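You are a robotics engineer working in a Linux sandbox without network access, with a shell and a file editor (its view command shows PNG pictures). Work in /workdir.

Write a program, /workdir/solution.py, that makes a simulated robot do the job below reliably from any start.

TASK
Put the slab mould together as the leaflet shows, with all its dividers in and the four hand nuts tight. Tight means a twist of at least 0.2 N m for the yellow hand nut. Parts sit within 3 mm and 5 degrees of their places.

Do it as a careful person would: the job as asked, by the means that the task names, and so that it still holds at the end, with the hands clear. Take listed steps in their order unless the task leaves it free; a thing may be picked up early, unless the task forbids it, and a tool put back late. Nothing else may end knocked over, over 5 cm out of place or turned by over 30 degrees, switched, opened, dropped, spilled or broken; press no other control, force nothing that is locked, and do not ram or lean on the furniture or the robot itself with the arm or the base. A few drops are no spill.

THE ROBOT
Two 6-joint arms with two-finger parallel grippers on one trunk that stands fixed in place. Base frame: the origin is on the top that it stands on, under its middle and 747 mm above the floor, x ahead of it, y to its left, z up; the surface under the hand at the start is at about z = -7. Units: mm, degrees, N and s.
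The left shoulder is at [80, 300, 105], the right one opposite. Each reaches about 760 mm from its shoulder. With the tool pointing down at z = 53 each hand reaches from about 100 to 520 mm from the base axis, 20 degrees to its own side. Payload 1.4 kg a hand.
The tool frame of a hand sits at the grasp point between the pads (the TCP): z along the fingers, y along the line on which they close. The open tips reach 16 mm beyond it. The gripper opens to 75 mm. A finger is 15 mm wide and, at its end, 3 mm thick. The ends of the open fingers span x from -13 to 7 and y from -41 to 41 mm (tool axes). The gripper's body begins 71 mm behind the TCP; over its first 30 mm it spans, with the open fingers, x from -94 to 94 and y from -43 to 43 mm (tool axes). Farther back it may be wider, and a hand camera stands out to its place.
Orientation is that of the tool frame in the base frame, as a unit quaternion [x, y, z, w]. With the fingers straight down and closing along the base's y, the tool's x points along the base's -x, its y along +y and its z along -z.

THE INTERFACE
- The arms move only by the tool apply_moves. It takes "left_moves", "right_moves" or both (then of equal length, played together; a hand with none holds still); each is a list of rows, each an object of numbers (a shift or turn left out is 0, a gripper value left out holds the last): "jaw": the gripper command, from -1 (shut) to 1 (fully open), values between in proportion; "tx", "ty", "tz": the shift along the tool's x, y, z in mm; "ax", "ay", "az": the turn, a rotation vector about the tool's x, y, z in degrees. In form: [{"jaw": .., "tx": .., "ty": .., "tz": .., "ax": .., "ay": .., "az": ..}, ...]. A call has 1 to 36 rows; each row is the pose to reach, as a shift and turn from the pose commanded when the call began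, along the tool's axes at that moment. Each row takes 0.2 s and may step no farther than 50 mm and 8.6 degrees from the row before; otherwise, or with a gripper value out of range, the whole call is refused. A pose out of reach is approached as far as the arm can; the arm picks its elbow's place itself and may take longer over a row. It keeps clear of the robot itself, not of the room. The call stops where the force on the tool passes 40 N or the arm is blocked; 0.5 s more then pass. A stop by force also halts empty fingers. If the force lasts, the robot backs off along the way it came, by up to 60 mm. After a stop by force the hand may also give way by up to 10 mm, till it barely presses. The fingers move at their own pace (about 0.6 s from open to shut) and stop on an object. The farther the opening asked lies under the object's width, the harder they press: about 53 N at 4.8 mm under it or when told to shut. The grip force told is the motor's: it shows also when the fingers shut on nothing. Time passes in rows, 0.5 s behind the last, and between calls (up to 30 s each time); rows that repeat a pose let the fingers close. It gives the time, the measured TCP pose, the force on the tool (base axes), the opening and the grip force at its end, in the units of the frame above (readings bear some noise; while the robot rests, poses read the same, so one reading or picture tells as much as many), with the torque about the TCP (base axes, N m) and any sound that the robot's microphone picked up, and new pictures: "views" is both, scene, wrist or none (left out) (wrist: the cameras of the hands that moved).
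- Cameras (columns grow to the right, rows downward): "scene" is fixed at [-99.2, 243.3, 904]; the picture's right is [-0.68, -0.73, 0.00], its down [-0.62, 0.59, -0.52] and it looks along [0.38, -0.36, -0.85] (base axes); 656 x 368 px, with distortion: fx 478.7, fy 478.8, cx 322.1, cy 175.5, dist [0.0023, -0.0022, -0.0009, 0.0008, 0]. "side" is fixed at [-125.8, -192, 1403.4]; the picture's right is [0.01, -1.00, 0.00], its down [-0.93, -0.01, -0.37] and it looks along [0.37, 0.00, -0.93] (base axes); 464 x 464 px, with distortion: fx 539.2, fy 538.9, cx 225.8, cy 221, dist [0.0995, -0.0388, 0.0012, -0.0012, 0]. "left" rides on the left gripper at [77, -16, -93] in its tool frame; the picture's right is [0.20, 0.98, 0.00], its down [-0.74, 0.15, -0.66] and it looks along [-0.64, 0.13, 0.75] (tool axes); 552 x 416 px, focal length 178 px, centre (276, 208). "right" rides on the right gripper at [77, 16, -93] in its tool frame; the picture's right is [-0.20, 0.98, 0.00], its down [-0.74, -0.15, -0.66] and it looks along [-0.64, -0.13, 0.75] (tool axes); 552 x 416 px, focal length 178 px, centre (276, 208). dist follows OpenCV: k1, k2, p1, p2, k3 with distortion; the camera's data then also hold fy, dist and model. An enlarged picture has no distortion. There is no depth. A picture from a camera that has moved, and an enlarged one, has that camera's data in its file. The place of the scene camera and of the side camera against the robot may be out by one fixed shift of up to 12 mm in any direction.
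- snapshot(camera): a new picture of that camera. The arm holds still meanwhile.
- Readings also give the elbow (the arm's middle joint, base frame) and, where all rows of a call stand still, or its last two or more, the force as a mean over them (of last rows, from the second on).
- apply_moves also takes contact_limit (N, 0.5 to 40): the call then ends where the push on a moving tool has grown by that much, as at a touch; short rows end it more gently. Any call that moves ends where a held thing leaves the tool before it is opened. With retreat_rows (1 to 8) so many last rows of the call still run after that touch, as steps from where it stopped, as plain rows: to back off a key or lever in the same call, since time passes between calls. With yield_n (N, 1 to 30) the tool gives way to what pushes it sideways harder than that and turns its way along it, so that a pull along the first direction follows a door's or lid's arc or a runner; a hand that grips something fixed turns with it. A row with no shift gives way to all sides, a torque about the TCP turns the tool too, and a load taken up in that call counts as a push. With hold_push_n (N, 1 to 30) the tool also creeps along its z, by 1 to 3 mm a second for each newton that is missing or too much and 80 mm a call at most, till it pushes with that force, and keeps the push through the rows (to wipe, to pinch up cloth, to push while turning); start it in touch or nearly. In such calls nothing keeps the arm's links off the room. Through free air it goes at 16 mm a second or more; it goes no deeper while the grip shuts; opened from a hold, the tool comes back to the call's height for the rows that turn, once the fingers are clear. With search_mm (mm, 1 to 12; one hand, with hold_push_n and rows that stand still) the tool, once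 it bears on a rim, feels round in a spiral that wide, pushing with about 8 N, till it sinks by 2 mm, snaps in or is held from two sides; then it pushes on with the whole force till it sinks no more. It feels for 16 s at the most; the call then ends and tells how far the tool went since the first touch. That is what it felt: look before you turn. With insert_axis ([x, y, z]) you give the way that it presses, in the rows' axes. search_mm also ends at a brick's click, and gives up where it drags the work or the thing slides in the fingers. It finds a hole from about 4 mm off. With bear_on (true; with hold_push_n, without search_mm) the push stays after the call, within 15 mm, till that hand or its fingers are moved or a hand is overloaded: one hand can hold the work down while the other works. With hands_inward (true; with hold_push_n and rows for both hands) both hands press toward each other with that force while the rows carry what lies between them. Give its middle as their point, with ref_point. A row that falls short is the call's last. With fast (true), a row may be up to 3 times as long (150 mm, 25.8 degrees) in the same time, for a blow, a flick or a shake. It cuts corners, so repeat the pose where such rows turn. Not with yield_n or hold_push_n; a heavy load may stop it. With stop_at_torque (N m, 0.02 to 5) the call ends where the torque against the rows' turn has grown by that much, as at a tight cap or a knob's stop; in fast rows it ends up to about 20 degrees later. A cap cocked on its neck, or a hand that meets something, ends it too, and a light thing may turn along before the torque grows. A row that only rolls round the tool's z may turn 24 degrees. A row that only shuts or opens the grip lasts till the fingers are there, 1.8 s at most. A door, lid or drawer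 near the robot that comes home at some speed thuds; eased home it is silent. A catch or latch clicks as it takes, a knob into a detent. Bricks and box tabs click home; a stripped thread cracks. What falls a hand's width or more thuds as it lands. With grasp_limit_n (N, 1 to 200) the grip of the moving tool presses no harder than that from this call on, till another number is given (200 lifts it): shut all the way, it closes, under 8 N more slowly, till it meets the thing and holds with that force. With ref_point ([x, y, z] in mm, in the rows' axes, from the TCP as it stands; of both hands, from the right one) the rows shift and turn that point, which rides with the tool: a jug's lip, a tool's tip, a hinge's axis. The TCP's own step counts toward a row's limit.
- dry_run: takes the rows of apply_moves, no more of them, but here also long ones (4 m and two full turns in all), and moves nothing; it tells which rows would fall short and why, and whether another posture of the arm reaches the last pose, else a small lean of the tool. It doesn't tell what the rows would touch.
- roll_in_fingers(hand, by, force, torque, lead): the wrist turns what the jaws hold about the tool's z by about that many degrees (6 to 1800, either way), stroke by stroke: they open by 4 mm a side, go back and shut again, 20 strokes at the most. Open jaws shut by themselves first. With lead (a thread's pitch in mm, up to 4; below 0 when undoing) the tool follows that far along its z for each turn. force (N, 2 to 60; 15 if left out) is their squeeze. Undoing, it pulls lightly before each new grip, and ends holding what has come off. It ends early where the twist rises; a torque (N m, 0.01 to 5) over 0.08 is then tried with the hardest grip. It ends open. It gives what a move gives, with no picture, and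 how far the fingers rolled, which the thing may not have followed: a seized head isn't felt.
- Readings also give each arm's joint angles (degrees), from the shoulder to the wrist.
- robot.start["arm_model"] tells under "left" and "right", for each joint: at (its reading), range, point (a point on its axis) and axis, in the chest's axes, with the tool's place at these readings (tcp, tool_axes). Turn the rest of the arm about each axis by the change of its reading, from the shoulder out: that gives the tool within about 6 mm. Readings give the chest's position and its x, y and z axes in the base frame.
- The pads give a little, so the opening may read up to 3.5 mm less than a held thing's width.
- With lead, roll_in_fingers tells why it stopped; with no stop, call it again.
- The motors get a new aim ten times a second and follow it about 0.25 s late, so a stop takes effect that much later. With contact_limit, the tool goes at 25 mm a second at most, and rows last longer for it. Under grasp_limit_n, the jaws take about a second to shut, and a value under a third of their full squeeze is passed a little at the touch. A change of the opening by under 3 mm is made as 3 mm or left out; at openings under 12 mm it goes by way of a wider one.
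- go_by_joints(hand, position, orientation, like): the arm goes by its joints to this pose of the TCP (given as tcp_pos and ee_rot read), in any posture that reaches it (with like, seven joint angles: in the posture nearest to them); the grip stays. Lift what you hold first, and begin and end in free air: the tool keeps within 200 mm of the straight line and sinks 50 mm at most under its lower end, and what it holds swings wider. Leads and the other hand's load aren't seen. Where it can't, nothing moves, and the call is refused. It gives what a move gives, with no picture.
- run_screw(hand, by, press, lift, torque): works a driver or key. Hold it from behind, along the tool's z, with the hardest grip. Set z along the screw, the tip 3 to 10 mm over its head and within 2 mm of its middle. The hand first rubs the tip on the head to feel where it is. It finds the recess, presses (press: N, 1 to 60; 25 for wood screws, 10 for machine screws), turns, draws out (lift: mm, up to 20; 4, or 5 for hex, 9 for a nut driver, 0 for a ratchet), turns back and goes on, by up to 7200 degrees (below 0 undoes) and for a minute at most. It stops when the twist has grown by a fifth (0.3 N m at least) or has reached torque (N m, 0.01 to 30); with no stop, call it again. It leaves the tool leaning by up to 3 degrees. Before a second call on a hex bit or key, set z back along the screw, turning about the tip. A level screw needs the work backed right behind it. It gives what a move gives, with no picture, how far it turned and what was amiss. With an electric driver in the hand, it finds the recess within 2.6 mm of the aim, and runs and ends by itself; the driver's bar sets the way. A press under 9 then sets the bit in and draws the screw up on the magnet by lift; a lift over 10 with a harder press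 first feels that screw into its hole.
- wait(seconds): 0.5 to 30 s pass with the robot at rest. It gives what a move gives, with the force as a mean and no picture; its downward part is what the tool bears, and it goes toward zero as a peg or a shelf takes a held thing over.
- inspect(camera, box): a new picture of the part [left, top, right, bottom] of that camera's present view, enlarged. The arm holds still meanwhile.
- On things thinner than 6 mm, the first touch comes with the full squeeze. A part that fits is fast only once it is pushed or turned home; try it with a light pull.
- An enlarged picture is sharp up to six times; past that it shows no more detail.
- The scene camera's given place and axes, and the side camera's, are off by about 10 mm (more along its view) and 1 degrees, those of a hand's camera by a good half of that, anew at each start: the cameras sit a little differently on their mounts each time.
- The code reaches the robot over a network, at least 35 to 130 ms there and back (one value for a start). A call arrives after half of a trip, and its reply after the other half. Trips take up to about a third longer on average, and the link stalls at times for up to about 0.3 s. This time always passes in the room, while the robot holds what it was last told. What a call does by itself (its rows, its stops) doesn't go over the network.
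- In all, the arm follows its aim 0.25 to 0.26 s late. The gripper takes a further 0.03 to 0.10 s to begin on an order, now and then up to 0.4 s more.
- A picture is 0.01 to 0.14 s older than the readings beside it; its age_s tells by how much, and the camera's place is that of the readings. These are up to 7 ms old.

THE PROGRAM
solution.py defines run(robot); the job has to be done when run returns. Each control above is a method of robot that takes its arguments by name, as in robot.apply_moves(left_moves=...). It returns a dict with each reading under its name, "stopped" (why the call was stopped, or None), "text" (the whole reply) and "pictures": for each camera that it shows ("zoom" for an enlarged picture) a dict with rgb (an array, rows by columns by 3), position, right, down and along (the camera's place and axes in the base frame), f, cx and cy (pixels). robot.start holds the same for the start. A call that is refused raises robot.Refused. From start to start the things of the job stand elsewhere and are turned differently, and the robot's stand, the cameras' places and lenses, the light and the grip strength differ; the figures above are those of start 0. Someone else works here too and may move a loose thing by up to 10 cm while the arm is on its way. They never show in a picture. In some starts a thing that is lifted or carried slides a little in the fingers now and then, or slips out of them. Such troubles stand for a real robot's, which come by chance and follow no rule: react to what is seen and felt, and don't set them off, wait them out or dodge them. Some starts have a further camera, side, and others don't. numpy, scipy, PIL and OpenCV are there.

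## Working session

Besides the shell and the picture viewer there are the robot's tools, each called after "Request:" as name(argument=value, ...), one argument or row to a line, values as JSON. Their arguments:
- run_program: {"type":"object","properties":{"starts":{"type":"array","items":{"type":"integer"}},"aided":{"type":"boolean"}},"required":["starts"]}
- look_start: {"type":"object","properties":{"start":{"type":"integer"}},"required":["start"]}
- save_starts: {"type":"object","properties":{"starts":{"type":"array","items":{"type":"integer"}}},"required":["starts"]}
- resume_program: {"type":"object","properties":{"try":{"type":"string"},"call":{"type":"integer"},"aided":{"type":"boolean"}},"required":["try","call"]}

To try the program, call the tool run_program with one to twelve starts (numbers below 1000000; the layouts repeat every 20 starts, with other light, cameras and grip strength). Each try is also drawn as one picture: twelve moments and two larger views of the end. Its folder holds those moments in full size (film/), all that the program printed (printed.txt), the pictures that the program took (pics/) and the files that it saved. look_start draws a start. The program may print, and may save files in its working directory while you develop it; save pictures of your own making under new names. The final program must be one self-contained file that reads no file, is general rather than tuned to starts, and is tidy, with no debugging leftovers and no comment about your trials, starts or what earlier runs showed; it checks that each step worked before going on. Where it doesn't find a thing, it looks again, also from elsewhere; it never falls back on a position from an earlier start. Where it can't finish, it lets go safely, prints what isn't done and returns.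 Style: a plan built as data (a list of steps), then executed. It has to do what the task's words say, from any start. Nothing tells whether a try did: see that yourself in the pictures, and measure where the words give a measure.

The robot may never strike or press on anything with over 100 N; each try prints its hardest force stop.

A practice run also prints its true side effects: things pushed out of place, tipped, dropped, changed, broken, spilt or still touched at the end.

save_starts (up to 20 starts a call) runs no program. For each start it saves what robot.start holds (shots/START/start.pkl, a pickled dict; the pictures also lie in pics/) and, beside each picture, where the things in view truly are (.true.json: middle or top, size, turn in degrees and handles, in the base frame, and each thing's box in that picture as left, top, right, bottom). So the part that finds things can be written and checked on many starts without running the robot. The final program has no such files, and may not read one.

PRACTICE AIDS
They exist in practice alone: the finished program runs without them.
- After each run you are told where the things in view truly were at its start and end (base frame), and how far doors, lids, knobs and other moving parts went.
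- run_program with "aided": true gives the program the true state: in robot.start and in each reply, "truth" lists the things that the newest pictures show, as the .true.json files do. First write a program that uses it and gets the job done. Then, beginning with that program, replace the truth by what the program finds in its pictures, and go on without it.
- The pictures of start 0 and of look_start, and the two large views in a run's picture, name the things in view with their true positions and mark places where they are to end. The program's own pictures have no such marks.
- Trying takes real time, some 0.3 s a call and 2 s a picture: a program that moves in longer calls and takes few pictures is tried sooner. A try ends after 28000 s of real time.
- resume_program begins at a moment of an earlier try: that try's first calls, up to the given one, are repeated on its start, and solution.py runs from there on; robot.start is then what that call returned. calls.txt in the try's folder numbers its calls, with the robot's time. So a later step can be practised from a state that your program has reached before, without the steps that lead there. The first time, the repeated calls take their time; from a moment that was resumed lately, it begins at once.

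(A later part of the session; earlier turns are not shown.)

```bash
cd /workdir && wc -l src/* && cat src/a_head.py src/b_shapes.py
```

```text
   85 src/a_head.py
  136 src/b_shapes.py
  185 src/c_vision.py
  431 src/d_arm.py
  183 src/e_survey.py
  221 src/f_detect.py
  217 src/g_plan.py
  228 src/h_bench.py
  230 src/i_handle.py
  172 src/j_nuts.py
   80 src/k_run.py
 2168 total
"""Put the slab mould together: walls, dividers, clamp bars and hand nuts, in the leaflet's order."""
import contextlib
import copy
import functools
import itertools
from collections import namedtuple

import cv2
import numpy as np
from scipy import ndimage
from scipy.spatial.transform import Rotation

inv = np.linalg.inv
norm = np.linalg.norm


class Trouble(Exception):
    """A step did not work out; the plan may try it again."""


class Slipped(Trouble):
    """The fingers have lost their hold."""


# ---------------------------------------------------------------- rigid motions (mm, degrees)

def rot(vector):
    return cv2.Rodrigues(np.radians(np.asarray(vector, float)))[0]


def rotvec(R):
    return Rotation.from_matrix(R[:3, :3]).as_rotvec(degrees=True)


def pose(R=None, p=(0, 0, 0)):
    T = np.eye(4)
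    if R is not None:
        T[:3, :3] = R
    T[:3, 3] = p
    return T


def shift(x=0.0, y=0.0, z=0.0):
    return pose(p=(x, y, z))


def turn(x=0.0, y=0.0, z=0.0):
    return pose(rot((x, y, z)))


def twist(d):
    return pose(rot(d[3:6]), d[:3])


def untwist(T):
    return np.r_[T[:3, 3], rotvec(T)]


def apply(T, points):
    return np.asarray(points, float) @ T[:3, :3].T + T[:3, 3]


def adjoint(T):
    """Carries a small twist from frame T into the frame in which T is given."""
    A = np.zeros((6, 6))
    A[:3, :3] = A[3:, 3:] = T[:3, :3]
    A[:3, 3:] = np.radians(np.cross(T[:3, 3], T[:3, :3].T).T)
    return A


def spread(*sigmas):
    return np.diag(np.square(np.asarray(sigmas, float)))


def carried(T, cov):
    A = adjoint(T)
    return A @ cov @ A.T


def yaw_of(T):
    return np.degrees(np.arctan2(T[1, 0], T[0, 0]))


def wrap(angle, period=360.0):
    return (angle + period / 2) % period - period / 2


# ---------------------------------------------------------------- the parts

class Shape:
    """A union of boxes, with sample points along its convex edges.

    Each sample has a point, a tangent and the normals of the two faces that meet there.
    A shape without a material only hides things and stands in the way.
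    """

    def __init__(self, material, boxes, holes=(), step=4.0):
        self.material = material
        self.boxes = np.sort(np.array(boxes, float), axis=2)
        self.low, self.high = self.boxes[:, :, 0].min(0), self.boxes[:, :, 1].max(0)
        samples = list(self._box_edges(step)) if material else []
        for x, y, z, radius in holes:
            for a in np.radians(np.arange(0, 360, 22.5)):
                out = np.array([np.cos(a), np.sin(a), 0])
                samples.append(((x, y, z) + radius * out, (-out[1], out[0], 0), (0, 0, 1), -out))
        self.samples = np.array(samples, float)

    def _box_edges(self, step):
        cuts = [np.unique(self.boxes[:, a].round(6)) for a in range(3)]
        cells = np.stack(np.meshgrid(*[(c[1:] + c[:-1]) / 2 for c in cuts], indexing="ij"), -1)[..., None, :]
        solid = np.pad(((cells > self.boxes[:, :, 0]) & (cells < self.boxes[:, :, 1])).all(-1).any(-1), 1)
        axes = np.eye(3)
        for a, b, c in ((0, 1, 2), (1, 2, 0), (2, 0, 1)):
            turned = solid.transpose(a, b, c)
            for i, j, k in np.ndindex(len(cuts[a]) - 1, len(cuts[b]), len(cuts[c])):
                around = turned[i + 1, j:j + 2, k:k + 2]
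                if around.sum() != 1:
                    continue
                u, v = np.argwhere(around)[0]
                start, end = cuts[a][i:i + 2]
                count = max(2, round((end - start) / step))
                for t in np.linspace(start, end, count + 2)[1:-1]:
                    point = t * axes[a] + cuts[b][j] * axes[b] + cuts[c][k] * axes[c]
                    yield point, axes[a], (1 - 2 * u) * axes[b], (1 - 2 * v) * axes[c]

    def hides(self, eye, points):
        """Which of the points lie behind this shape, seen from the eye (all in its own frame)."""
        ray = points - eye
        ray = 1 / np.where(np.abs(ray) < 1e-9, 1e-9, ray)

        def crossed(low, high, rays):
            a, b = (low - eye) * rays, (high - eye) * rays
            enter, leave = np.minimum(a, b).max(-1), np.maximum(a, b).min(-1)
            return (enter < leave) & (enter < 1) & (leave > 0)

        hit = crossed(self.low, self.high, ray)
        if len(self.boxes) > 1:
            hit[hit] = crossed(self.boxes[:, :, 0], self.boxes[:, :, 1], ray[hit, None]).any(1)
        return hit


def strip(material, length, thickness, height, cuts=(), holes=(), step=4.0):
    """A bar along x, standing on z = 0. A cut (middle, width, y span, z span) says what is left at +-middle."""
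    whole = [(-thickness / 2, thickness / 2), (0, height)]
    boxes, x = [], -length / 2
    for middle, width, *left in sorted((s * c[0], *c[1:]) for c in cuts for s in (1, -1)):
        boxes += [[(x, middle - width / 2), *whole], [(middle - width / 2, middle + width / 2), *left]]
        x = middle + width / 2
    return Shape(material, boxes + [[(x, length / 2), *whole]], holes, step)


# Heights are counted from the table; the mould's frame has x along its long walls.
PLATE_TOP, GROOVE_FLOOR, STUD_TOP, RACK_FLOOR, RACK_TOP = 20.0, 12.0, 81.0, 8.0, 24.0
WALL_TOP = GROOVE_FLOOR + 48
BAR_TOP = WALL_TOP + 12
THREAD_START = 6.0
LEAFLET_HALF = 215.0
STUDS = [(x, y) for x in (139, -139) for y in (86.5, -86.5)]


def plate_shape():
    top = (GROOVE_FLOOR, PLATE_TOP)
    boxes = [[(-162, 162), (-106, 106), (3, GROOVE_FLOOR)], [(-107.5, 107.5), (-78.5, 78.5), top]]
    for s in (1, -1):
        boxes += [[(s * 123.5, s * 151.5), (-78.5, 78.5), top], [(s * 151.5, s * 162), (-94.5, 94.5), top],
                  [(-162, 162), (s * 94.5, s * 106), top]]
    return Shape("wood", boxes)


def nut_shape():
    """A six-lobed knob with a lobe on its x axis."""
    shape = Shape("yellow", [[(-10.5, 10.5), (-4, 4), (0, 13)], [(-7.8, 7.8), (-10.5, 10.5), (0, 13)]], [(0, 0, 13, 3.2)])
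    a = np.radians(np.arange(0, 360, 5))
    rim = (12.7 + 1.22 * np.cos(6 * a))[:, None] * np.c_[np.cos(a), np.sin(a), 0 * a]
    along = np.roll(rim, -1, 0) - np.roll(rim, 1, 0)
    along /= norm(along, axis=1, keepdims=True)
    up = np.tile((0.0, 0.0, 1.0), (len(a), 1))
    out = np.cross(along, up)
    shape.samples = np.concatenate([shape.samples[-16:], np.stack([rim + 13 * up, along, up, out], 1),
                                    np.stack([rim + 3 * up, along, -up, out], 1)[::2]])
    shape.low, shape.high = np.array([-13.7, -12.5, 0]), np.array([13.7, 12.5, 13])
    return shape


def hand_boxes(opening, side):
    """The fingers, the gripper's body and its camera, in the tool's frame."""
    boxes = [[(-94, 12), (-46, 46), (-101, -63)], [(-78, -10), (-34, 34), (-200, -101)]]
    for s in (1, -1):
        for back, thickness, span in ((-14, 4, (2, 16)), (-24, 6, (-10, 2)), (-33, 11, (-22, -10)),
                                      (-42, 16, (-34, -22)), (-54, 22, (-48, -34)), (-80, 23, (-71, -48))):
            boxes.append([(back, 8.5), sorted((s * opening / 2, s * (opening / 2 + thickness))), span])
    return np.array(boxes + [[(68, 96), (-16 * side - 16, -16 * side + 16), (-112, -80)]], float)


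PLATE = plate_shape()
STUD_SET = Shape(None, [[(x - 3.3, x + 3.3), (y - 3.3, y + 3.3), (GROOVE_FLOOR, STUD_TOP)] for x, y in STUDS])
LONG_WALL = strip("white", 302, 15, 48, [(x, w, (-7.5, 3.5), (0, 48)) for x, w in ((22, 5), (66, 5), (115.5, 16))],
                  [(x, 0, 48, 3.8) for x in (139, -139)])
SHORT_WALL = strip("white", 164, 15, 48, [(27, 5, (-7.5, 3.5), (0, 48))], step=3)
LONG_DIVIDER = strip("teal", 222, 4, 40, [(x, 5, (-2, 2), (0, 19.5)) for x in (22, 66)], step=3)
SHORT_DIVIDER = strip("pink", 164, 4, 40, [(27, 5, (-2, 2), (20.5, 40))], step=3)
CLAMP_BAR = strip("rust", 302, 22, 12, holes=[(x, 0, 12, 3.8) for x in (139, -139)])
NUT = nut_shape()

# seats: where such parts belong in the mould; entry: the height at which they begin to go in;
# levels: what they may stand on while loose; period: the turn after which they look the same;
# holds: where along them the fingers may take them; tips: how high above their foot the fingertips then are.
Kind = namedtuple("Kind", "name shape seats entry levels period holds tips")
KINDS = {kind.name: kind for kind in (
    Kind("long wall", LONG_WALL, [turn(z=a) @ shift(0, -86.5, GROOVE_FLOOR) for a in (0, 180)],
         STUD_TOP, (0, RACK_FLOOR), 360, (0, 44, -44), 25),
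    Kind("short wall", SHORT_WALL, [turn(z=a) @ shift(0, -115.5, GROOVE_FLOOR) for a in (90, -90)],
         WALL_TOP, (0, RACK_FLOOR), 360, (0, 45), 25),
    Kind("long divider", LONG_DIVIDER, [shift(0, y, PLATE_TOP) for y in (27, -27)],
         WALL_TOP, (RACK_FLOOR,), 180, (0, 44, -44), 21),
    Kind("short divider", SHORT_DIVIDER, [shift(x, 0, PLATE_TOP) @ turn(z=90) for x in (22, -22, 66, -66)],
         WALL_TOP, (RACK_FLOOR,), 180, (2, -3, -50, 50), 22),
    Kind("clamp bar", CLAMP_BAR, [shift(0, y, WALL_TOP) for y in (86.5, -86.5)],
         STUD_TOP, (0,), 180, (0, 35, -35, 70, -70), 1.5),
    Kind("hand nut", NUT, [shift(x, y, BAR_TOP) for x, y in STUDS], STUD_TOP, (0,), 60, (0,), 1.5),
)}
```

```bash
cd /workdir && cat src/c_vision.py
```

```text
# ---------------------------------------------------------------- pictures and edge fitting

GREY = np.array([0.30, 0.59, 0.11])
# For each material, the mix of red, green and blue in which it outshines what lies around it.
CONTRAST = {
    "wood": (1.0, 0.0, -0.75),
    "white": (-0.2, 0.2, 1.0),
    "teal": (-1.0, 0.5, 0.5),
    "pink": (0.7, -1.4, 0.7),
    "rust": (1.2, -1.5, 0.3),
    "yellow": (0.0, 1.0, -1.0),
    "black": (-0.4, -0.4, -0.2),
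}

Body = namedtuple("Body", "shape pose")
Fit = namedtuple("Fit", "pose cov support count")


class View:
    """A picture, with the pose of its camera in the frame in which things are to be fitted."""

    def __init__(self, picture):
        self.rgb = np.array(picture["rgb"], np.float32)
        self.f = float(picture["f"])
        self.centre = np.array([picture["cx"], picture["cy"]], float) - 0.5
        self.size = np.array(self.rgb.shape[1::-1])
        u, _, vt = np.linalg.svd(np.array([picture[k] for k in ("right", "down", "along")], float).T)
        self.pose = pose(u @ vt, picture["position"])
        self.screens = []

    def pixels(self, points):
        """Pixels of points given in the camera's frame."""
        return points[..., :2] / np.maximum(points[..., 2:], 1.0) * self.f + self.centre

    def project(self, points):
        return self.pixels(apply(inv(self.pose), points))

    def shows(self, pixels, margin=3):
        return ((pixels >= margin) & (pixels <= self.size - 1 - margin)).all(-1)

    def rays(self, pixels):
        flat = (np.asarray(pixels, float) - self.centre) / self.f
        return np.concatenate([flat, np.ones_like(flat[..., :1])], -1) @ self.pose[:3, :3].T

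    def on_level(self, pixels, z):
        rays = self.rays(pixels)
        return self.pose[:3, 3] + rays * (z - self.pose[2, 3]) / np.minimum(rays[..., 2:], -1e-3)

    def colours(self, pixels):
        grid = np.asarray(pixels, np.float32)
        taken = cv2.remap(self.rgb, grid.reshape(len(grid), -1, 2), None, cv2.INTER_LINEAR,
                          borderMode=cv2.BORDER_REPLICATE)
        return taken.reshape(grid.shape[:-1] + (3,))


def unhidden(eye, points, bodies):
    free = np.ones(len(points), bool)
    for body in bodies:
        back = inv(body.pose)
        free[free] = ~body.shape.hides(apply(back, eye), apply(back, points[free]))
    return free


class Edges:
    """The visible edge samples of some bodies in one view, and the picture's profile across each."""

    def __init__(self, view, bodies, X, stride=1):
        self.view = view
        self.to_camera = inv(view.pose)
        C = self.to_camera @ X
        eye = inv(C)[:3, 3]
        samples = np.concatenate([b.shape.samples[::stride] @ b.pose[:3, :3].T for b in bodies])
        owner = np.concatenate([np.full(len(b.shape.samples[::stride]), i) for i, b in enumerate(bodies)])
        samples[:, 0] += np.array([b.pose[:3, 3] for b in bodies])[owner]
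        sight = eye - samples[:, 0]
        facing = np.einsum("nij,nj->ni", samples[:, 2:], sight / norm(sight, axis=1, keepdims=True))
        local = apply(C, samples[:, 0])
        keep = (local[:, 2] > 15) & view.shows(view.pixels(local)) & (facing.max(1) > 0.1)
        lifted = samples[keep, 0] + 0.03 * (samples[keep, 2] + samples[keep, 3])
        screens = [Body(s.shape, inv(X) @ s.pose) for s in view.screens]
        keep[keep] = unhidden(eye, lifted, screens + list(bodies))
        samples, facing, local, owner = samples[keep], facing[keep], local[keep], owner[keep]

        pixels = view.pixels(local)
        along = view.pixels(local + 0.1 * samples[:, 1] @ C[:3, :3].T) - pixels
        along /= norm(along, axis=1, keepdims=True) + 1e-12
        across = along[:, ::-1] * (1, -1)
        # On an outline the part outshines its ground. Where both faces show, the upper one is the brighter,
        # except on a nut, which is small enough to lie in the hand's shadow.
        crease = facing.min(1) > 0.04
        height = samples[:, 2:, 2]
        bright = np.where(crease, height.argmax(1), facing.argmax(1))
        inward = -samples[np.arange(len(samples)), 3 - bright]
        side = ((view.pixels(local + 0.1 * inward @ C[:3, :3].T) - pixels) * across).sum(1)
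        usable = ~crease | (height.max(1) > 0.7)
        mix = np.where(crease[:, None], GREY, np.array([CONTRAST[b.shape.material] for b in bodies])[owner])
        self.points, self.owner, self.mix = samples[usable, 0], owner[usable], mix[usable]
        self.either_way = (crease & np.array([b.shape is NUT for b in bodies])[owner])[usable]
        self.pixels, self.along = pixels[usable], along[usable]
        self.across = (across * np.where(side < 0, -1, 1)[:, None])[usable]

    def offsets(self, X):
        """How far each sample moves across its edge under pose X, and the slope of that by a twist."""
        C = self.to_camera @ X
        local = apply(C, self.points)
        moved = ((self.view.pixels(local) - self.pixels) * self.across).sum(1)
        depth = np.maximum(local[:, 2:], 1.0)
        slope = np.c_[self.across, -(self.across * local[:, :2] / depth).sum(1)] * self.view.f / depth @ C[:3, :3]
        return moved, np.c_[slope, np.radians(np.cross(self.points, slope))]

    def candidates(self, reach, count=4):
        """The places and strengths of the best steps of the right sign across each sample."""
        steps = np.arange(-reach - 2, reach + 2.1, 0.5)
        grid = (self.pixels[:, None, None] + self.across[:, None, None] * steps[:, None]
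                + self.along[:, None, None] * np.array([-1.0, 0.0, 1.0])[:, None, None])
        profile = self.view.colours(grid).mean(1)
        rise = (profile[:, 4:] + profile[:, 3:-1] - profile[:, 1:-3] - profile[:, :-4]) / 3
        signed = np.einsum("nkc,nc->nk", rise, self.mix)[:, 1:-1]
        signed[self.either_way] = np.abs(signed[self.either_way])
        size = norm(rise, axis=2)
        before, at, after = size[:, :-2], size[:, 1:-1], size[:, 2:]
        peak = (at >= before) & (at > after) & (signed > 1.5) & (at > 5) & self.view.shows(grid[:, 1, 3:-3], 1)
        strength = np.where(peak, signed / (np.abs(signed) + 4), 0)
        place = steps[3:-3] + 0.25 * (before - after) / np.minimum(before - 2 * at + after, -1e-6)
        best = np.argsort(-strength, axis=1)[:, :count]
        strength = np.take_along_axis(strength, best, 1)
        return np.where(strength > 0, np.take_along_axis(place, best, 1), 1e3), strength


def nearest_steps(places, strengths, moved, width):
    """Residual and robust weight of the step that suits each sample best."""
    gap = places - moved[..., None]
    weight = strengths / (1 + (gap / width) ** 2) ** 2
    best = weight.argmax(-1)[..., None]
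    return np.take_along_axis(gap, best, -1)[..., 0], np.take_along_axis(weight, best, -1)[..., 0]


def search_pose(views, bodies, X, cov, tries=60):
    """Many guesses round X slide onto the pictures' edges; the best supported one wins."""
    found = []
    for view in views:
        edges = Edges(view, bodies, X, stride=1 + sum(len(b.shape.samples) for b in bodies) // 900)
        if len(edges.points) >= 8:
            J = edges.offsets(X)[1]
            sigma = np.percentile(np.sqrt(np.einsum("ni,ij,nj->n", J, cov, J)), 80)
            found.append((J, np.full(len(J), sigma), *edges.candidates(int(np.clip(3 * sigma, 4, 45)), 5)))
    if not found:
        return X
    J, sigmas, places, strengths = map(np.concatenate, zip(*found))
    stiffness = inv(cov)
    d = np.random.default_rng(0).normal(size=(tries, 6)) @ np.linalg.cholesky(cov).T * 1.2
    d[0] = 0
    for width in np.geomspace(np.maximum(2.0, 0.9 * sigmas), 1.5, 8):
        gap, weight = nearest_steps(places, strengths, d @ J.T, width[:, None])
        weight = weight / width ** 2
        H = (weight[:, None] * J.T) @ J + stiffness
        d = d + np.linalg.solve(H, ((weight * gap) @ J - d @ stiffness)[..., None])[..., 0]
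    score = nearest_steps(places, strengths, d @ J.T, 1.5)[1].sum(1) - 0.3 * ((d @ stiffness) * d).sum(1)
    return X @ twist(d[score.argmax()])


def fit_pose(views, bodies, guess, cov, search=1):
    """The pose that lays the bodies' edges on those in the views, starting from an uncertain guess.

    The rough search for it uses so many of the first views.
    """
    X = guess
    if search:
        X = search_pose(views[:search], bodies, X, cov)
        X = search_pose(views[:search], bodies, X, cov / 4, tries=20)
    H = stiffness = inv(cov)
    for reach, widths in ((5, (3.0, 2.0, 1.5)), (3, (1.5, 1.0, 1.0))):
        sets = [e for e in (Edges(v, bodies, X) for v in views) if len(e.points)]
        if not sets:
            return Fit(guess, cov, 0.0, 0)
        places, strengths = map(np.concatenate, zip(*[e.candidates(reach, 2) for e in sets]))
        for width in widths:
            moved, J = map(np.concatenate, zip(*[e.offsets(X) for e in sets]))
            gap, weight = nearest_steps(places, strengths, moved, width)
            H = J.T @ (J * weight[:, None]) + stiffness
            X = X @ twist(np.linalg.solve(H, J.T @ (weight * gap) - stiffness @ untwist(inv(guess) @ X)))
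    found = np.abs(gap) < 0.8
    return Fit(X, inv(H), float(found.mean()), int(found.sum()))
```

```bash
cd /workdir && cat src/d_arm.py
```

```text
# ---------------------------------------------------------------- the arms

SIDES = {"left": 1, "right": -1}
UPPER_ARM, FOREARM, WRIST, HAND = 264.0, (-60.0, 0.0, 245.0), 74.0, np.array([44.0, 0.0, 166.2])
LINKS = [Shape(None, [box]) for box in ([(-38, 38), (-45, 45), (-40, 300)], [(-95, 30), (-40, 40), (-35, 280)],
                                        [(-42, 42), (-42, 42), (-35, 115)])]
STRAIGHT_ELBOW = 13.8
# Balls (x, y, z, radius) that stand for the left hand and wrist; rods (end, end, radius) for the feet and the mast.
HAND_BALLS = np.array([(90, -19, -109, 18), (0, 22, 4, 16), (0, -22, 4, 16), (-22, 0, -60, 57), (-54, 0, -77, 60)])
WRIST_BALLS = np.array([(-77, -19, 61, 26), (-27, 3, 11, 52)])
ROBOT_RODS = [*(((60, y, 0), (60, y, 102), 61) for y in (300, -300)),
              *(((60, y - 73, 24), (60, y + 73, 24), 43) for y in (300, -300)),
              ((4, 0, 0), (4, 0, 58), 38), ((6, 0, 58), (-168, 0, 584), 19)]
JOINT_LOW = np.array([-135.0, -45.0, 20.0, -86.0, 8.0, -116.0])
JOINT_HIGH = np.array([135.0, 110.0, 168.0, 86.5, 172.0, 116.0])
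HOME = np.array([0.0, 26, 72, 83, 90, 0])
PARKED = np.array([-60.0, -20, 108, 85, 90, -100])
# Swings of the joints that die away, so that friction leaves the arm close to its aim.
DITHER = np.outer([0.55, -0.47, 0.39, -0.31, 0.23, -0.15, 0.08, 0.0], [1, 1, -1, 1, 1, 1])
BACKLASH = 0.11
ROW_MM, ROW_DEGREES, MOST_ROWS = 35.0, 8.0, 36
AHEAD = (138, 0, 414, 208)
FINGERTIPS = (172, 110, 380, 267)
TIP_CORNER, TIP_OUTSIDE = (5.0, 0.0, 14.0), 1.5


def hinge(axis, angles, offset=(0, 0, 0)):
    angles = np.radians(angles)
    T = np.zeros(np.shape(angles) + (4, 4))
    a, b = (axis + 1) % 3, (axis + 2) % 3
    T[..., axis, axis] = T[..., 3, 3] = 1
    T[..., a, a] = T[..., b, b] = np.cos(angles)
    T[..., b, a], T[..., a, b] = np.sin(angles), -np.sin(angles)
    T[..., :3, 3] = offset
    return T


def arm_root(side):
    return np.array([60.1, 300.0 * side, 105.1])


def link_frames(side, q):
    """The frames of the shoulder, the elbow, the wrist and the tool."""
    q = np.moveaxis(np.asarray(q, float), -1, 0)
    shoulder = hinge(2, -side * q[0], arm_root(side)) @ hinge(1, q[1], (20, 0, 0))
    elbow = shoulder @ hinge(1, q[2], (0, 0, UPPER_ARM))
    wrist = elbow @ hinge(1, q[3], FOREARM)
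    tool = wrist @ hinge(0, -side * (q[4] - 90), (0, 0, WRIST)) @ hinge(2, -side * q[5]) @ shift(*HAND)
    return shoulder, elbow, wrist, tool


def forward(side, q):
    return link_frames(side, q)[-1]


def backward(side, T):
    """Joint angles for tool poses; not a number where the arm is too short."""
    knuckle = T[..., :3, 3] - T[..., :3, :3] @ HAND - arm_root(side)
    heading = np.degrees(np.arctan2(knuckle[..., 1], knuckle[..., 0]))
    M = hinge(1, -180.0) @ hinge(2, -heading) @ T
    pitch = np.pi + np.arctan2(M[..., 0, 2], M[..., 2, 2])
    out = np.hypot(knuckle[..., 0], knuckle[..., 1]) - 20 - WRIST * np.sin(pitch)
    up = knuckle[..., 2] - WRIST * np.cos(pitch)
    length = norm(FOREARM)
    cosine = (out ** 2 + up ** 2 - UPPER_ARM ** 2 - length ** 2) / (2 * UPPER_ARM * length)
    bend = np.arccos(np.where(np.abs(cosine) <= 1, cosine, np.nan))
    shoulder = np.arctan2(out, up) - np.arctan2(length * np.sin(bend), UPPER_ARM + length * np.cos(bend))
    elbow = bend - np.arctan2(FOREARM[0], FOREARM[2])
    return np.degrees(np.stack([
        -side * np.radians(heading), shoulder, elbow, pitch - shoulder - elbow,
        np.pi / 2 + side * np.arcsin(np.clip(M[..., 1, 2], -1, 1)),
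        -side * np.arctan2(M[..., 1, 0], M[..., 1, 1])], -1))


def room_to_robot(q, balls=None):
    """Millimetres that the hand and wrist, or balls in the tool's frame, have to spare toward the rest of the robot.

    It is reckoned for the left arm, of which the right one is a mirror image; the other arm is taken to be parked.
    """
    shoulder, elbow, wrist, tool = link_frames(1, q)
    groups = [(tool, HAND_BALLS), (wrist, WRIST_BALLS)] if balls is None else [(tool, balls)]
    middles = np.concatenate([b[:, :3] @ T[..., :3, :3].swapaxes(-1, -2) + T[..., None, :3, 3] for T, b in groups], -2)
    radii = np.concatenate([b[:, 3] for _, b in groups])
    other = [T[:3, 3] for T in link_frames(-1, PARKED)]
    room = np.inf
    for a, b, radius in (*ROBOT_RODS, (shoulder[..., None, :3, 3], elbow[..., None, :3, 3], 34),
                         (other[0], other[1], 33), (other[1], other[2], 52)):
        rod, off = np.subtract(b, a), middles - a
        share = np.clip((off * rod).sum(-1) / np.square(rod).sum(-1), 0, 1)
        room = np.minimum(room, (norm(off - share[..., None] * rod, axis=-1) - radii).min(-1) - radius)
    return room


def slack(q):
    """Degrees to the nearest end of a joint's range; below zero where there is no such posture."""
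    return np.nan_to_num(np.minimum(q - JOINT_LOW, JOINT_HIGH - q).min(-1), nan=-99.0)


def leeway(q):
    """The joints' slack, or less where the hand comes near the robot itself."""
    least = np.array(slack(q))
    least[least > 0] = np.minimum(least[least > 0], (room_to_robot(q[least > 0]) - 3) / 3)
    return least


def reach_left(q):
    """Millimetres by which the arm can still stretch."""
    return (UPPER_ARM + norm(FOREARM)) * (1 - np.cos(np.radians(q[..., 2] - STRAIGHT_ELBOW) / 2))


def sag(q):
    """What the arm's weight adds to the joint angles, unseen by the motors."""
    upper, fore, hand, aside = np.moveaxis(np.sin(np.radians(np.concatenate(
        [np.cumsum(q[..., 1:4], -1) - (0, STRAIGHT_ELBOW, 0), q[..., 4:5] - 90], -1))), -1, 0)
    return np.stack([0 * hand, 0.32 * upper + 0.19 * fore + 0.05 * hand, 0.14 * fore + 0.04 * hand,
                     0.2 * hand + 0.12 * np.tanh(12 * hand), -0.25 * aside - 0.05 * np.tanh(12 * aside), 0 * hand], -1)


def stray(side, q, offsets):
    """The readings make up for how the joints' offsets shift the tool at home, but less so as the arm stretches."""
    at_home = (forward(side, HOME + offsets) - forward(side, HOME))[:3, 3]
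    heading, half_bend = np.radians(-side * q[..., 0]), np.radians(np.maximum(q[..., 2] - STRAIGHT_ELBOW, 1) / 2)
    slant = np.radians(q[..., 1]) + half_bend
    outward = np.stack([np.sin(slant) * np.cos(heading), np.sin(slant) * np.sin(heading), np.cos(slant)], -1)
    strain = np.hypot(outward @ at_home / (68 * np.sin(half_bend)), norm(at_home) / 120) ** 4
    return at_home * (strain / (1 + strain))[..., None]


def tool_pose(p, yaw=0.0, tilt=0.0, lean=0.0):
    """Fingers down, the camera looking along yaw; tilt swings the tips forward and lean to the left."""
    return hinge(2, yaw, p) @ hinge(0, lean) @ hinge(1, 180.0 - tilt)


def between(A, B, share):
    return pose(A[:3, :3] @ rot(share * rotvec(A[:3, :3].T @ B[:3, :3])), A[:3, 3] + share * (B[:3, 3] - A[:3, 3]))


class Link:
    """The robot, with its newest readings."""

    def __init__(self, robot):
        self.robot = robot
        self.readings = dict(robot.start)
        self.fixed_cameras = [c for c in ("scene", "side") if c in robot.start["pictures"]]

    def act(self, control, **arguments):
        try:
            reply = getattr(self.robot, control)(**arguments)
        except self.robot.Refused as refusal:
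            raise Trouble(f"the robot refused a move: {refusal}") from None
        self.readings.update(reply)
        return reply

    def view(self, camera, box=None):
        if box is None:
            return View(self.robot.snapshot(camera=camera)["pictures"][camera])
        return View(self.robot.inspect(camera=camera, box=[int(b) for b in box])["pictures"]["zoom"])


class Arm:
    """One arm, with a model of how its readings err that is learnt from what its camera sees.

    The errors are a twist of the arm's root, an offset for each joint and a twist of the camera's mount.
    """

    PRIOR = np.array([30, 30, 15, 1.2, 1.2, 2, 2, 2, 2, 5, 5, 5, 8, 8, 10, 0.6, 0.6, 0.6])

    def __init__(self, link, name):
        self.link, self.name, self.side = link, name, SIDES[name]
        self.aim = self.read_pose()
        self.jaw = 75.0
        self.trim = np.zeros(6)
        self.given_mount = inv(self.aim) @ link.view(name).pose
        self.forget()

    def forget(self):
        self.errors = np.zeros(18)
        self.errors_cov = spread(*self.PRIOR)
        self.sightings = []
        self.tips = []
        self.cast = np.ones(3)
        self.calibrate()

    def read(self, what):
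        return np.array(self.link.readings[f"{self.name}_{what}"], float)

    def read_pose(self):
        return pose(Rotation.from_quat(self.read("ee_rot")).as_matrix(), self.read("tcp_pos"))

    def state(self):
        """The joint readings less the first joint's backlash, and what the tool's finer reading adds to them."""
        q = np.delete(self.read("joint angles"), 2)
        finer = self.read("tcp_pos") - forward(self.side, q)[:3, 3]
        q[0] -= np.clip(0.7 * (backward(self.side, self.aim)[0] - q[0]), -BACKLASH, BACKLASH)
        return np.r_[q, finer]

    def opening(self):
        return float(self.read("grip_width"))

    def model(self, state, errors):
        q = state[..., :6] + errors[6:12]
        T = forward(self.side, q + sag(q))
        T[..., :3, 3] += stray(self.side, q, errors[6:12])
        if state.shape[-1] > 6:
            T[..., :3, 3] += state[..., 6:]
        return self.root(errors) @ T

    def root(self, errors):
        at = shift(*arm_root(self.side))
        return at @ twist(errors[:6]) @ inv(at)

    def mount(self, errors=None):
        return self.given_mount @ twist((self.errors if errors is None else errors)[12:])

    def tool(self, q=None):
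        """Where the tool truly is, now or at these joint readings."""
        return self.model(self.state() if q is None else np.asarray(q, float), self.errors)

    def bodies(self):
        """Blocks that stand for the arm where it is now."""
        frames = link_frames(self.side, self.state()[:6] + self.errors[6:12])
        return [*(Body(shape, self.root(self.errors) @ frame) for shape, frame in zip(LINKS, frames)),
                Body(Shape(None, hand_boxes(self.opening(), self.side) + (-1, 1)), self.tool())]

    def joints_for(self, T):
        goal = inv(self.root(self.errors)) @ T
        aim = goal.copy()
        for _ in range(5):
            q = backward(self.side, aim)
            q -= sag(q)
            aim[..., :3, 3] = goal[..., :3, 3] - stray(self.side, q, self.errors[6:12])
        return q - self.errors[6:12]

    def aimed_joints(self):
        q = backward(self.side, self.aim)
        return self.state()[:6] if np.isnan(q).any() else q

    # ---- learning the errors

    def misfit(self, errors):
        usual = backward(self.side, tool_pose((380, 220 * self.side, 90)))
        parts = [errors / self.PRIOR, (self.model(usual, errors) - forward(self.side, usual))[:3, 3] / 20]
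        to_camera = inv(self.mount(errors))
        for point, seen in self.tips:
            local = apply(to_camera, point)
            parts.append((local[:2] / local[2] - seen) / 0.0015)
        if self.sightings:
            states, cameras, whiteners = map(np.array, zip(*self.sightings))
            D = inv(cameras) @ self.model(states, errors) @ self.mount(errors)
            gaps = np.c_[D[:, :3, 3], Rotation.from_matrix(D[:, :3, :3]).as_rotvec(degrees=True)]
            parts.append(np.einsum("nij,nj->ni", whiteners, gaps).ravel())
        return np.concatenate(parts)

    def calibrate(self):
        for _ in range(5):
            r = self.misfit(self.errors)
            J = np.array([self.misfit(self.errors + 0.01 * e) - r for e in np.eye(18)]).T / 0.01
            weight = np.ones(len(r))
            if len(self.sightings) > 3:
                sizes = np.square(r[-6 * len(self.sightings):].reshape(-1, 6)).sum(1)
                weight[-6 * len(self.sightings):] = np.repeat(1 / (1 + sizes / 25), 6)
            self.errors_cov = inv(J.T @ (J * weight[:, None]))
            self.errors = self.errors - self.errors_cov @ J.T @ (weight * r)

    def play(self):
        """How far backlash leaves the camera from where the model puts it, in the camera's frame."""
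        return carried(inv(self.mount()), spread(0.45, 0.45, 0.45, 0.15, 0.15, 0.15))

    def camera_slopes(self, state):
        def camera(errors):
            return self.model(state, errors) @ self.mount(errors)

        back = inv(camera(self.errors))
        return np.array([untwist(back @ camera(self.errors + 0.01 * e)) for e in np.eye(18)]).T / 0.01

    def camera_cov(self, state):
        J = self.camera_slopes(state)
        return J @ self.errors_cov @ J.T + self.play()

    def add_sighting(self, state, camera, cov):
        self.sightings.append((state, camera, np.linalg.cholesky(inv(cov + self.play())).T))
        self.calibrate()

    def sight_fingertips(self):
        """Learns the camera's place on the hand from the dark fingertips, seen against wood."""
        view = self.view(FINGERTIPS)
        view.pose = self.mount()
        opening = self.opening()
        points = [np.add(TIP_CORNER, (0, s * (opening / 2 + TIP_OUTSIDE), 0)) for s in (-1, 1)]
        red = cv2.GaussianBlur(view.rgb[..., 0], (0, 0), 1.0)
        warm = red - cv2.GaussianBlur(view.rgb[..., 2], (0, 0), 1.0)
        dark = (red < 0.62 * np.percentile(red, 80)) & (warm < 0.45 * np.percentile(warm, 80))
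        labels, _ = ndimage.label(ndimage.binary_opening(dark, iterations=2))
        found = []
        for point in points:
            expected = view.project(point)
            onward = view.project(point + (0, 0, 1)) - expected
            near = np.argwhere(labels > 0)[:, ::-1]
            near = near[norm(near - expected, axis=1) < 85]
            if len(near) < 300:
                return False
            names = labels[near[:, 1], near[:, 0]]
            finger = near[names == np.bincount(names).argmax()]
            reach = finger @ onward / norm(onward)
            found.append(finger[reach > reach.max() - 3].mean(0))
        span, expected = found[1] - found[0], view.project(points[1]) - view.project(points[0])
        if abs(norm(span) / norm(expected) - 1) > 0.15 or span @ expected < 0.999 * norm(span) * norm(expected):
            return False
        self.tips += [(point, (pixel - view.centre) / view.f) for point, pixel in zip(points, found)]
        self.calibrate()
        return True

    # ---- looking

    def view(self, box=None):
        """A picture of the hand's camera, placed in the room."""
        view = self.link.view(self.name, box)
        view.state, view.opening = self.state(), self.opening()
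        view.rgb /= self.cast
        self.place_view(view)
        return view

    def look(self, *boxes):
        return [self.view(box) for box in (None, *boxes)]

    def place_view(self, view, camera=None):
        view.pose = self.tool(view.state) @ self.mount() if camera is None else camera
        view.cov = self.camera_cov(view.state)
        margin = 1.0 if self.tips else 9.0
        fingers = Shape(None, hand_boxes(view.opening, self.side)[:-1] + (-margin, margin))
        view.screens = [Body(fingers, view.pose @ inv(self.mount()))]

    # ---- moving

    def send(self, aims, **options):
        """Plays poses, given as the robot reads them, one to a row. Tells why it stopped early, if it did."""
        for first in range(0, len(aims), MOST_ROWS):
            batch = aims[first:first + MOST_ROWS]
            rows = [dict(zip(("tx", "ty", "tz", "ax", "ay", "az"), untwist(inv(self.aim) @ T).tolist()),
                         jaw=self.jaw / 37.5 - 1) for T in batch]
            reply = self.link.act("apply_moves", **{f"{self.name}_moves": rows}, **options)
            self.aim = batch[-1]
            if reply["stopped"] or "out of reach" in reply["text"]:
                self.aim = self.read_pose()
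                if "left the tool" in (reply["stopped"] or ""):
                    raise Slipped(f"the {self.name} hand lost what it held")
                return reply["stopped"] or f"the {self.name} arm fell short"
        return None

    def steps(self, postures, mm=ROW_MM, degrees=ROW_DEGREES):
        """Postures, a row apart, along straight lines in joint space through the given ones."""
        way = []
        for a, b in zip(postures, postures[1:]):
            fine = forward(self.side, np.linspace(a, b, 21))
            moves = inv(fine[:-1]) @ fine[1:]
            angles = np.degrees(Rotation.from_matrix(moves[:, :3, :3]).magnitude())
            count = int(20 * max(norm(moves[:, :3, 3], axis=1).max() / mm, angles.max() / degrees)) + 1
            way += list(np.linspace(a, b, count + 1)[1:])
        return np.array(way)

    def follow(self, postures, **options):
        postures = np.array(postures)
        if (slack(postures) < -3).any():
            raise Trouble(f"the {self.name} arm can't reach there")
        stop = self.send(forward(self.side, np.clip(postures, JOINT_LOW - 1, JOINT_HIGH + 1)), **options)
        if stop:
            raise Trouble(stop)

    def swing(self, *postures):
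        self.trim = np.zeros(6)
        way = self.steps([self.aimed_joints(), *postures])
        self.follow([*np.clip(way, JOINT_LOW, JOINT_HIGH), way[-1]])

    def line(self, *goals, mm=12.0):
        """Postures that take the aim along straight lines through true tool poses."""
        way, start = [], self.tool(self.aimed_joints() - self.trim)
        for goal in goals:
            step = untwist(inv(start) @ goal)
            count = int(max(norm(step[:3]) / mm, norm(step[3:]) / 6.0)) + 1
            way += [between(start, goal, (i + 1) / count) for i in range(count)]
            start = goal
        return self.joints_for(np.array(way)) + self.trim

    def slide(self, *goals, mm=12.0):
        self.follow(self.line(*goals, mm=mm))

    def settle(self, goal, within=0.6, tries=3):
        """Brings the tool itself to a pose, trimming the aim against its load. Gives the distance left."""
        for attempt in range(tries):
            way = self.line(goal, mm=8)
            self.follow([*way, *(way[-1] + DITHER)])
            self.trim += (self.joints_for(goal) - self.joints_for(self.tool())) * (0.8 if attempt == 0 else 0.5)
            self.trim = np.clip(self.trim, -2, 2)
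            off = untwist(inv(goal) @ self.tool())
            if norm(off) < within:
                break
        return norm(off)

    def relax(self):
        """Takes the aim back to where the tool is, so that it presses on nothing."""
        here = self.tool()
        self.trim = np.zeros(6)
        self.slide(here)
        return here

    def back_off(self, height):
        """Frees the fingers and raises the hand, drawing it in or tilting it where the arm can't go straight up."""
        here = self.relax()
        if self.jaw < self.opening() - 2:
            self.grip(min(self.opening() + 10, 75))
        q = np.clip(self.aimed_joints(), JOINT_LOW, JOINT_HIGH)
        way = []
        for rise in np.arange(8, height - here[2, 3] + 8, 8):
            higher = self.joints_for(shift(z=rise) @ here)
            q = np.clip(q - (0, 1, 0, 0, 0, 0) if np.isnan(higher).any() else higher, JOINT_LOW, JOINT_HIGH)
            way.append(q)
        if way:
            self.swing(*way)

    def grip(self, opening, force=200):
        self.jaw = float(opening)
        self.send([self.aim] * 2, grasp_limit_n=force)
        return self.opening()

    def twist_on(self, place):
        """The torque, in N m, with which a thing resists being turned clockwise about its z axis."""
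        axis = self.read_pose() @ inv(self.tool()) @ place
        lever = (self.read("tcp_pos") - axis[:3, 3]) / 1000
        return float((self.read("moment") + np.cross(lever, self.read("wrist_force"))) @ axis[:3, 2])
```

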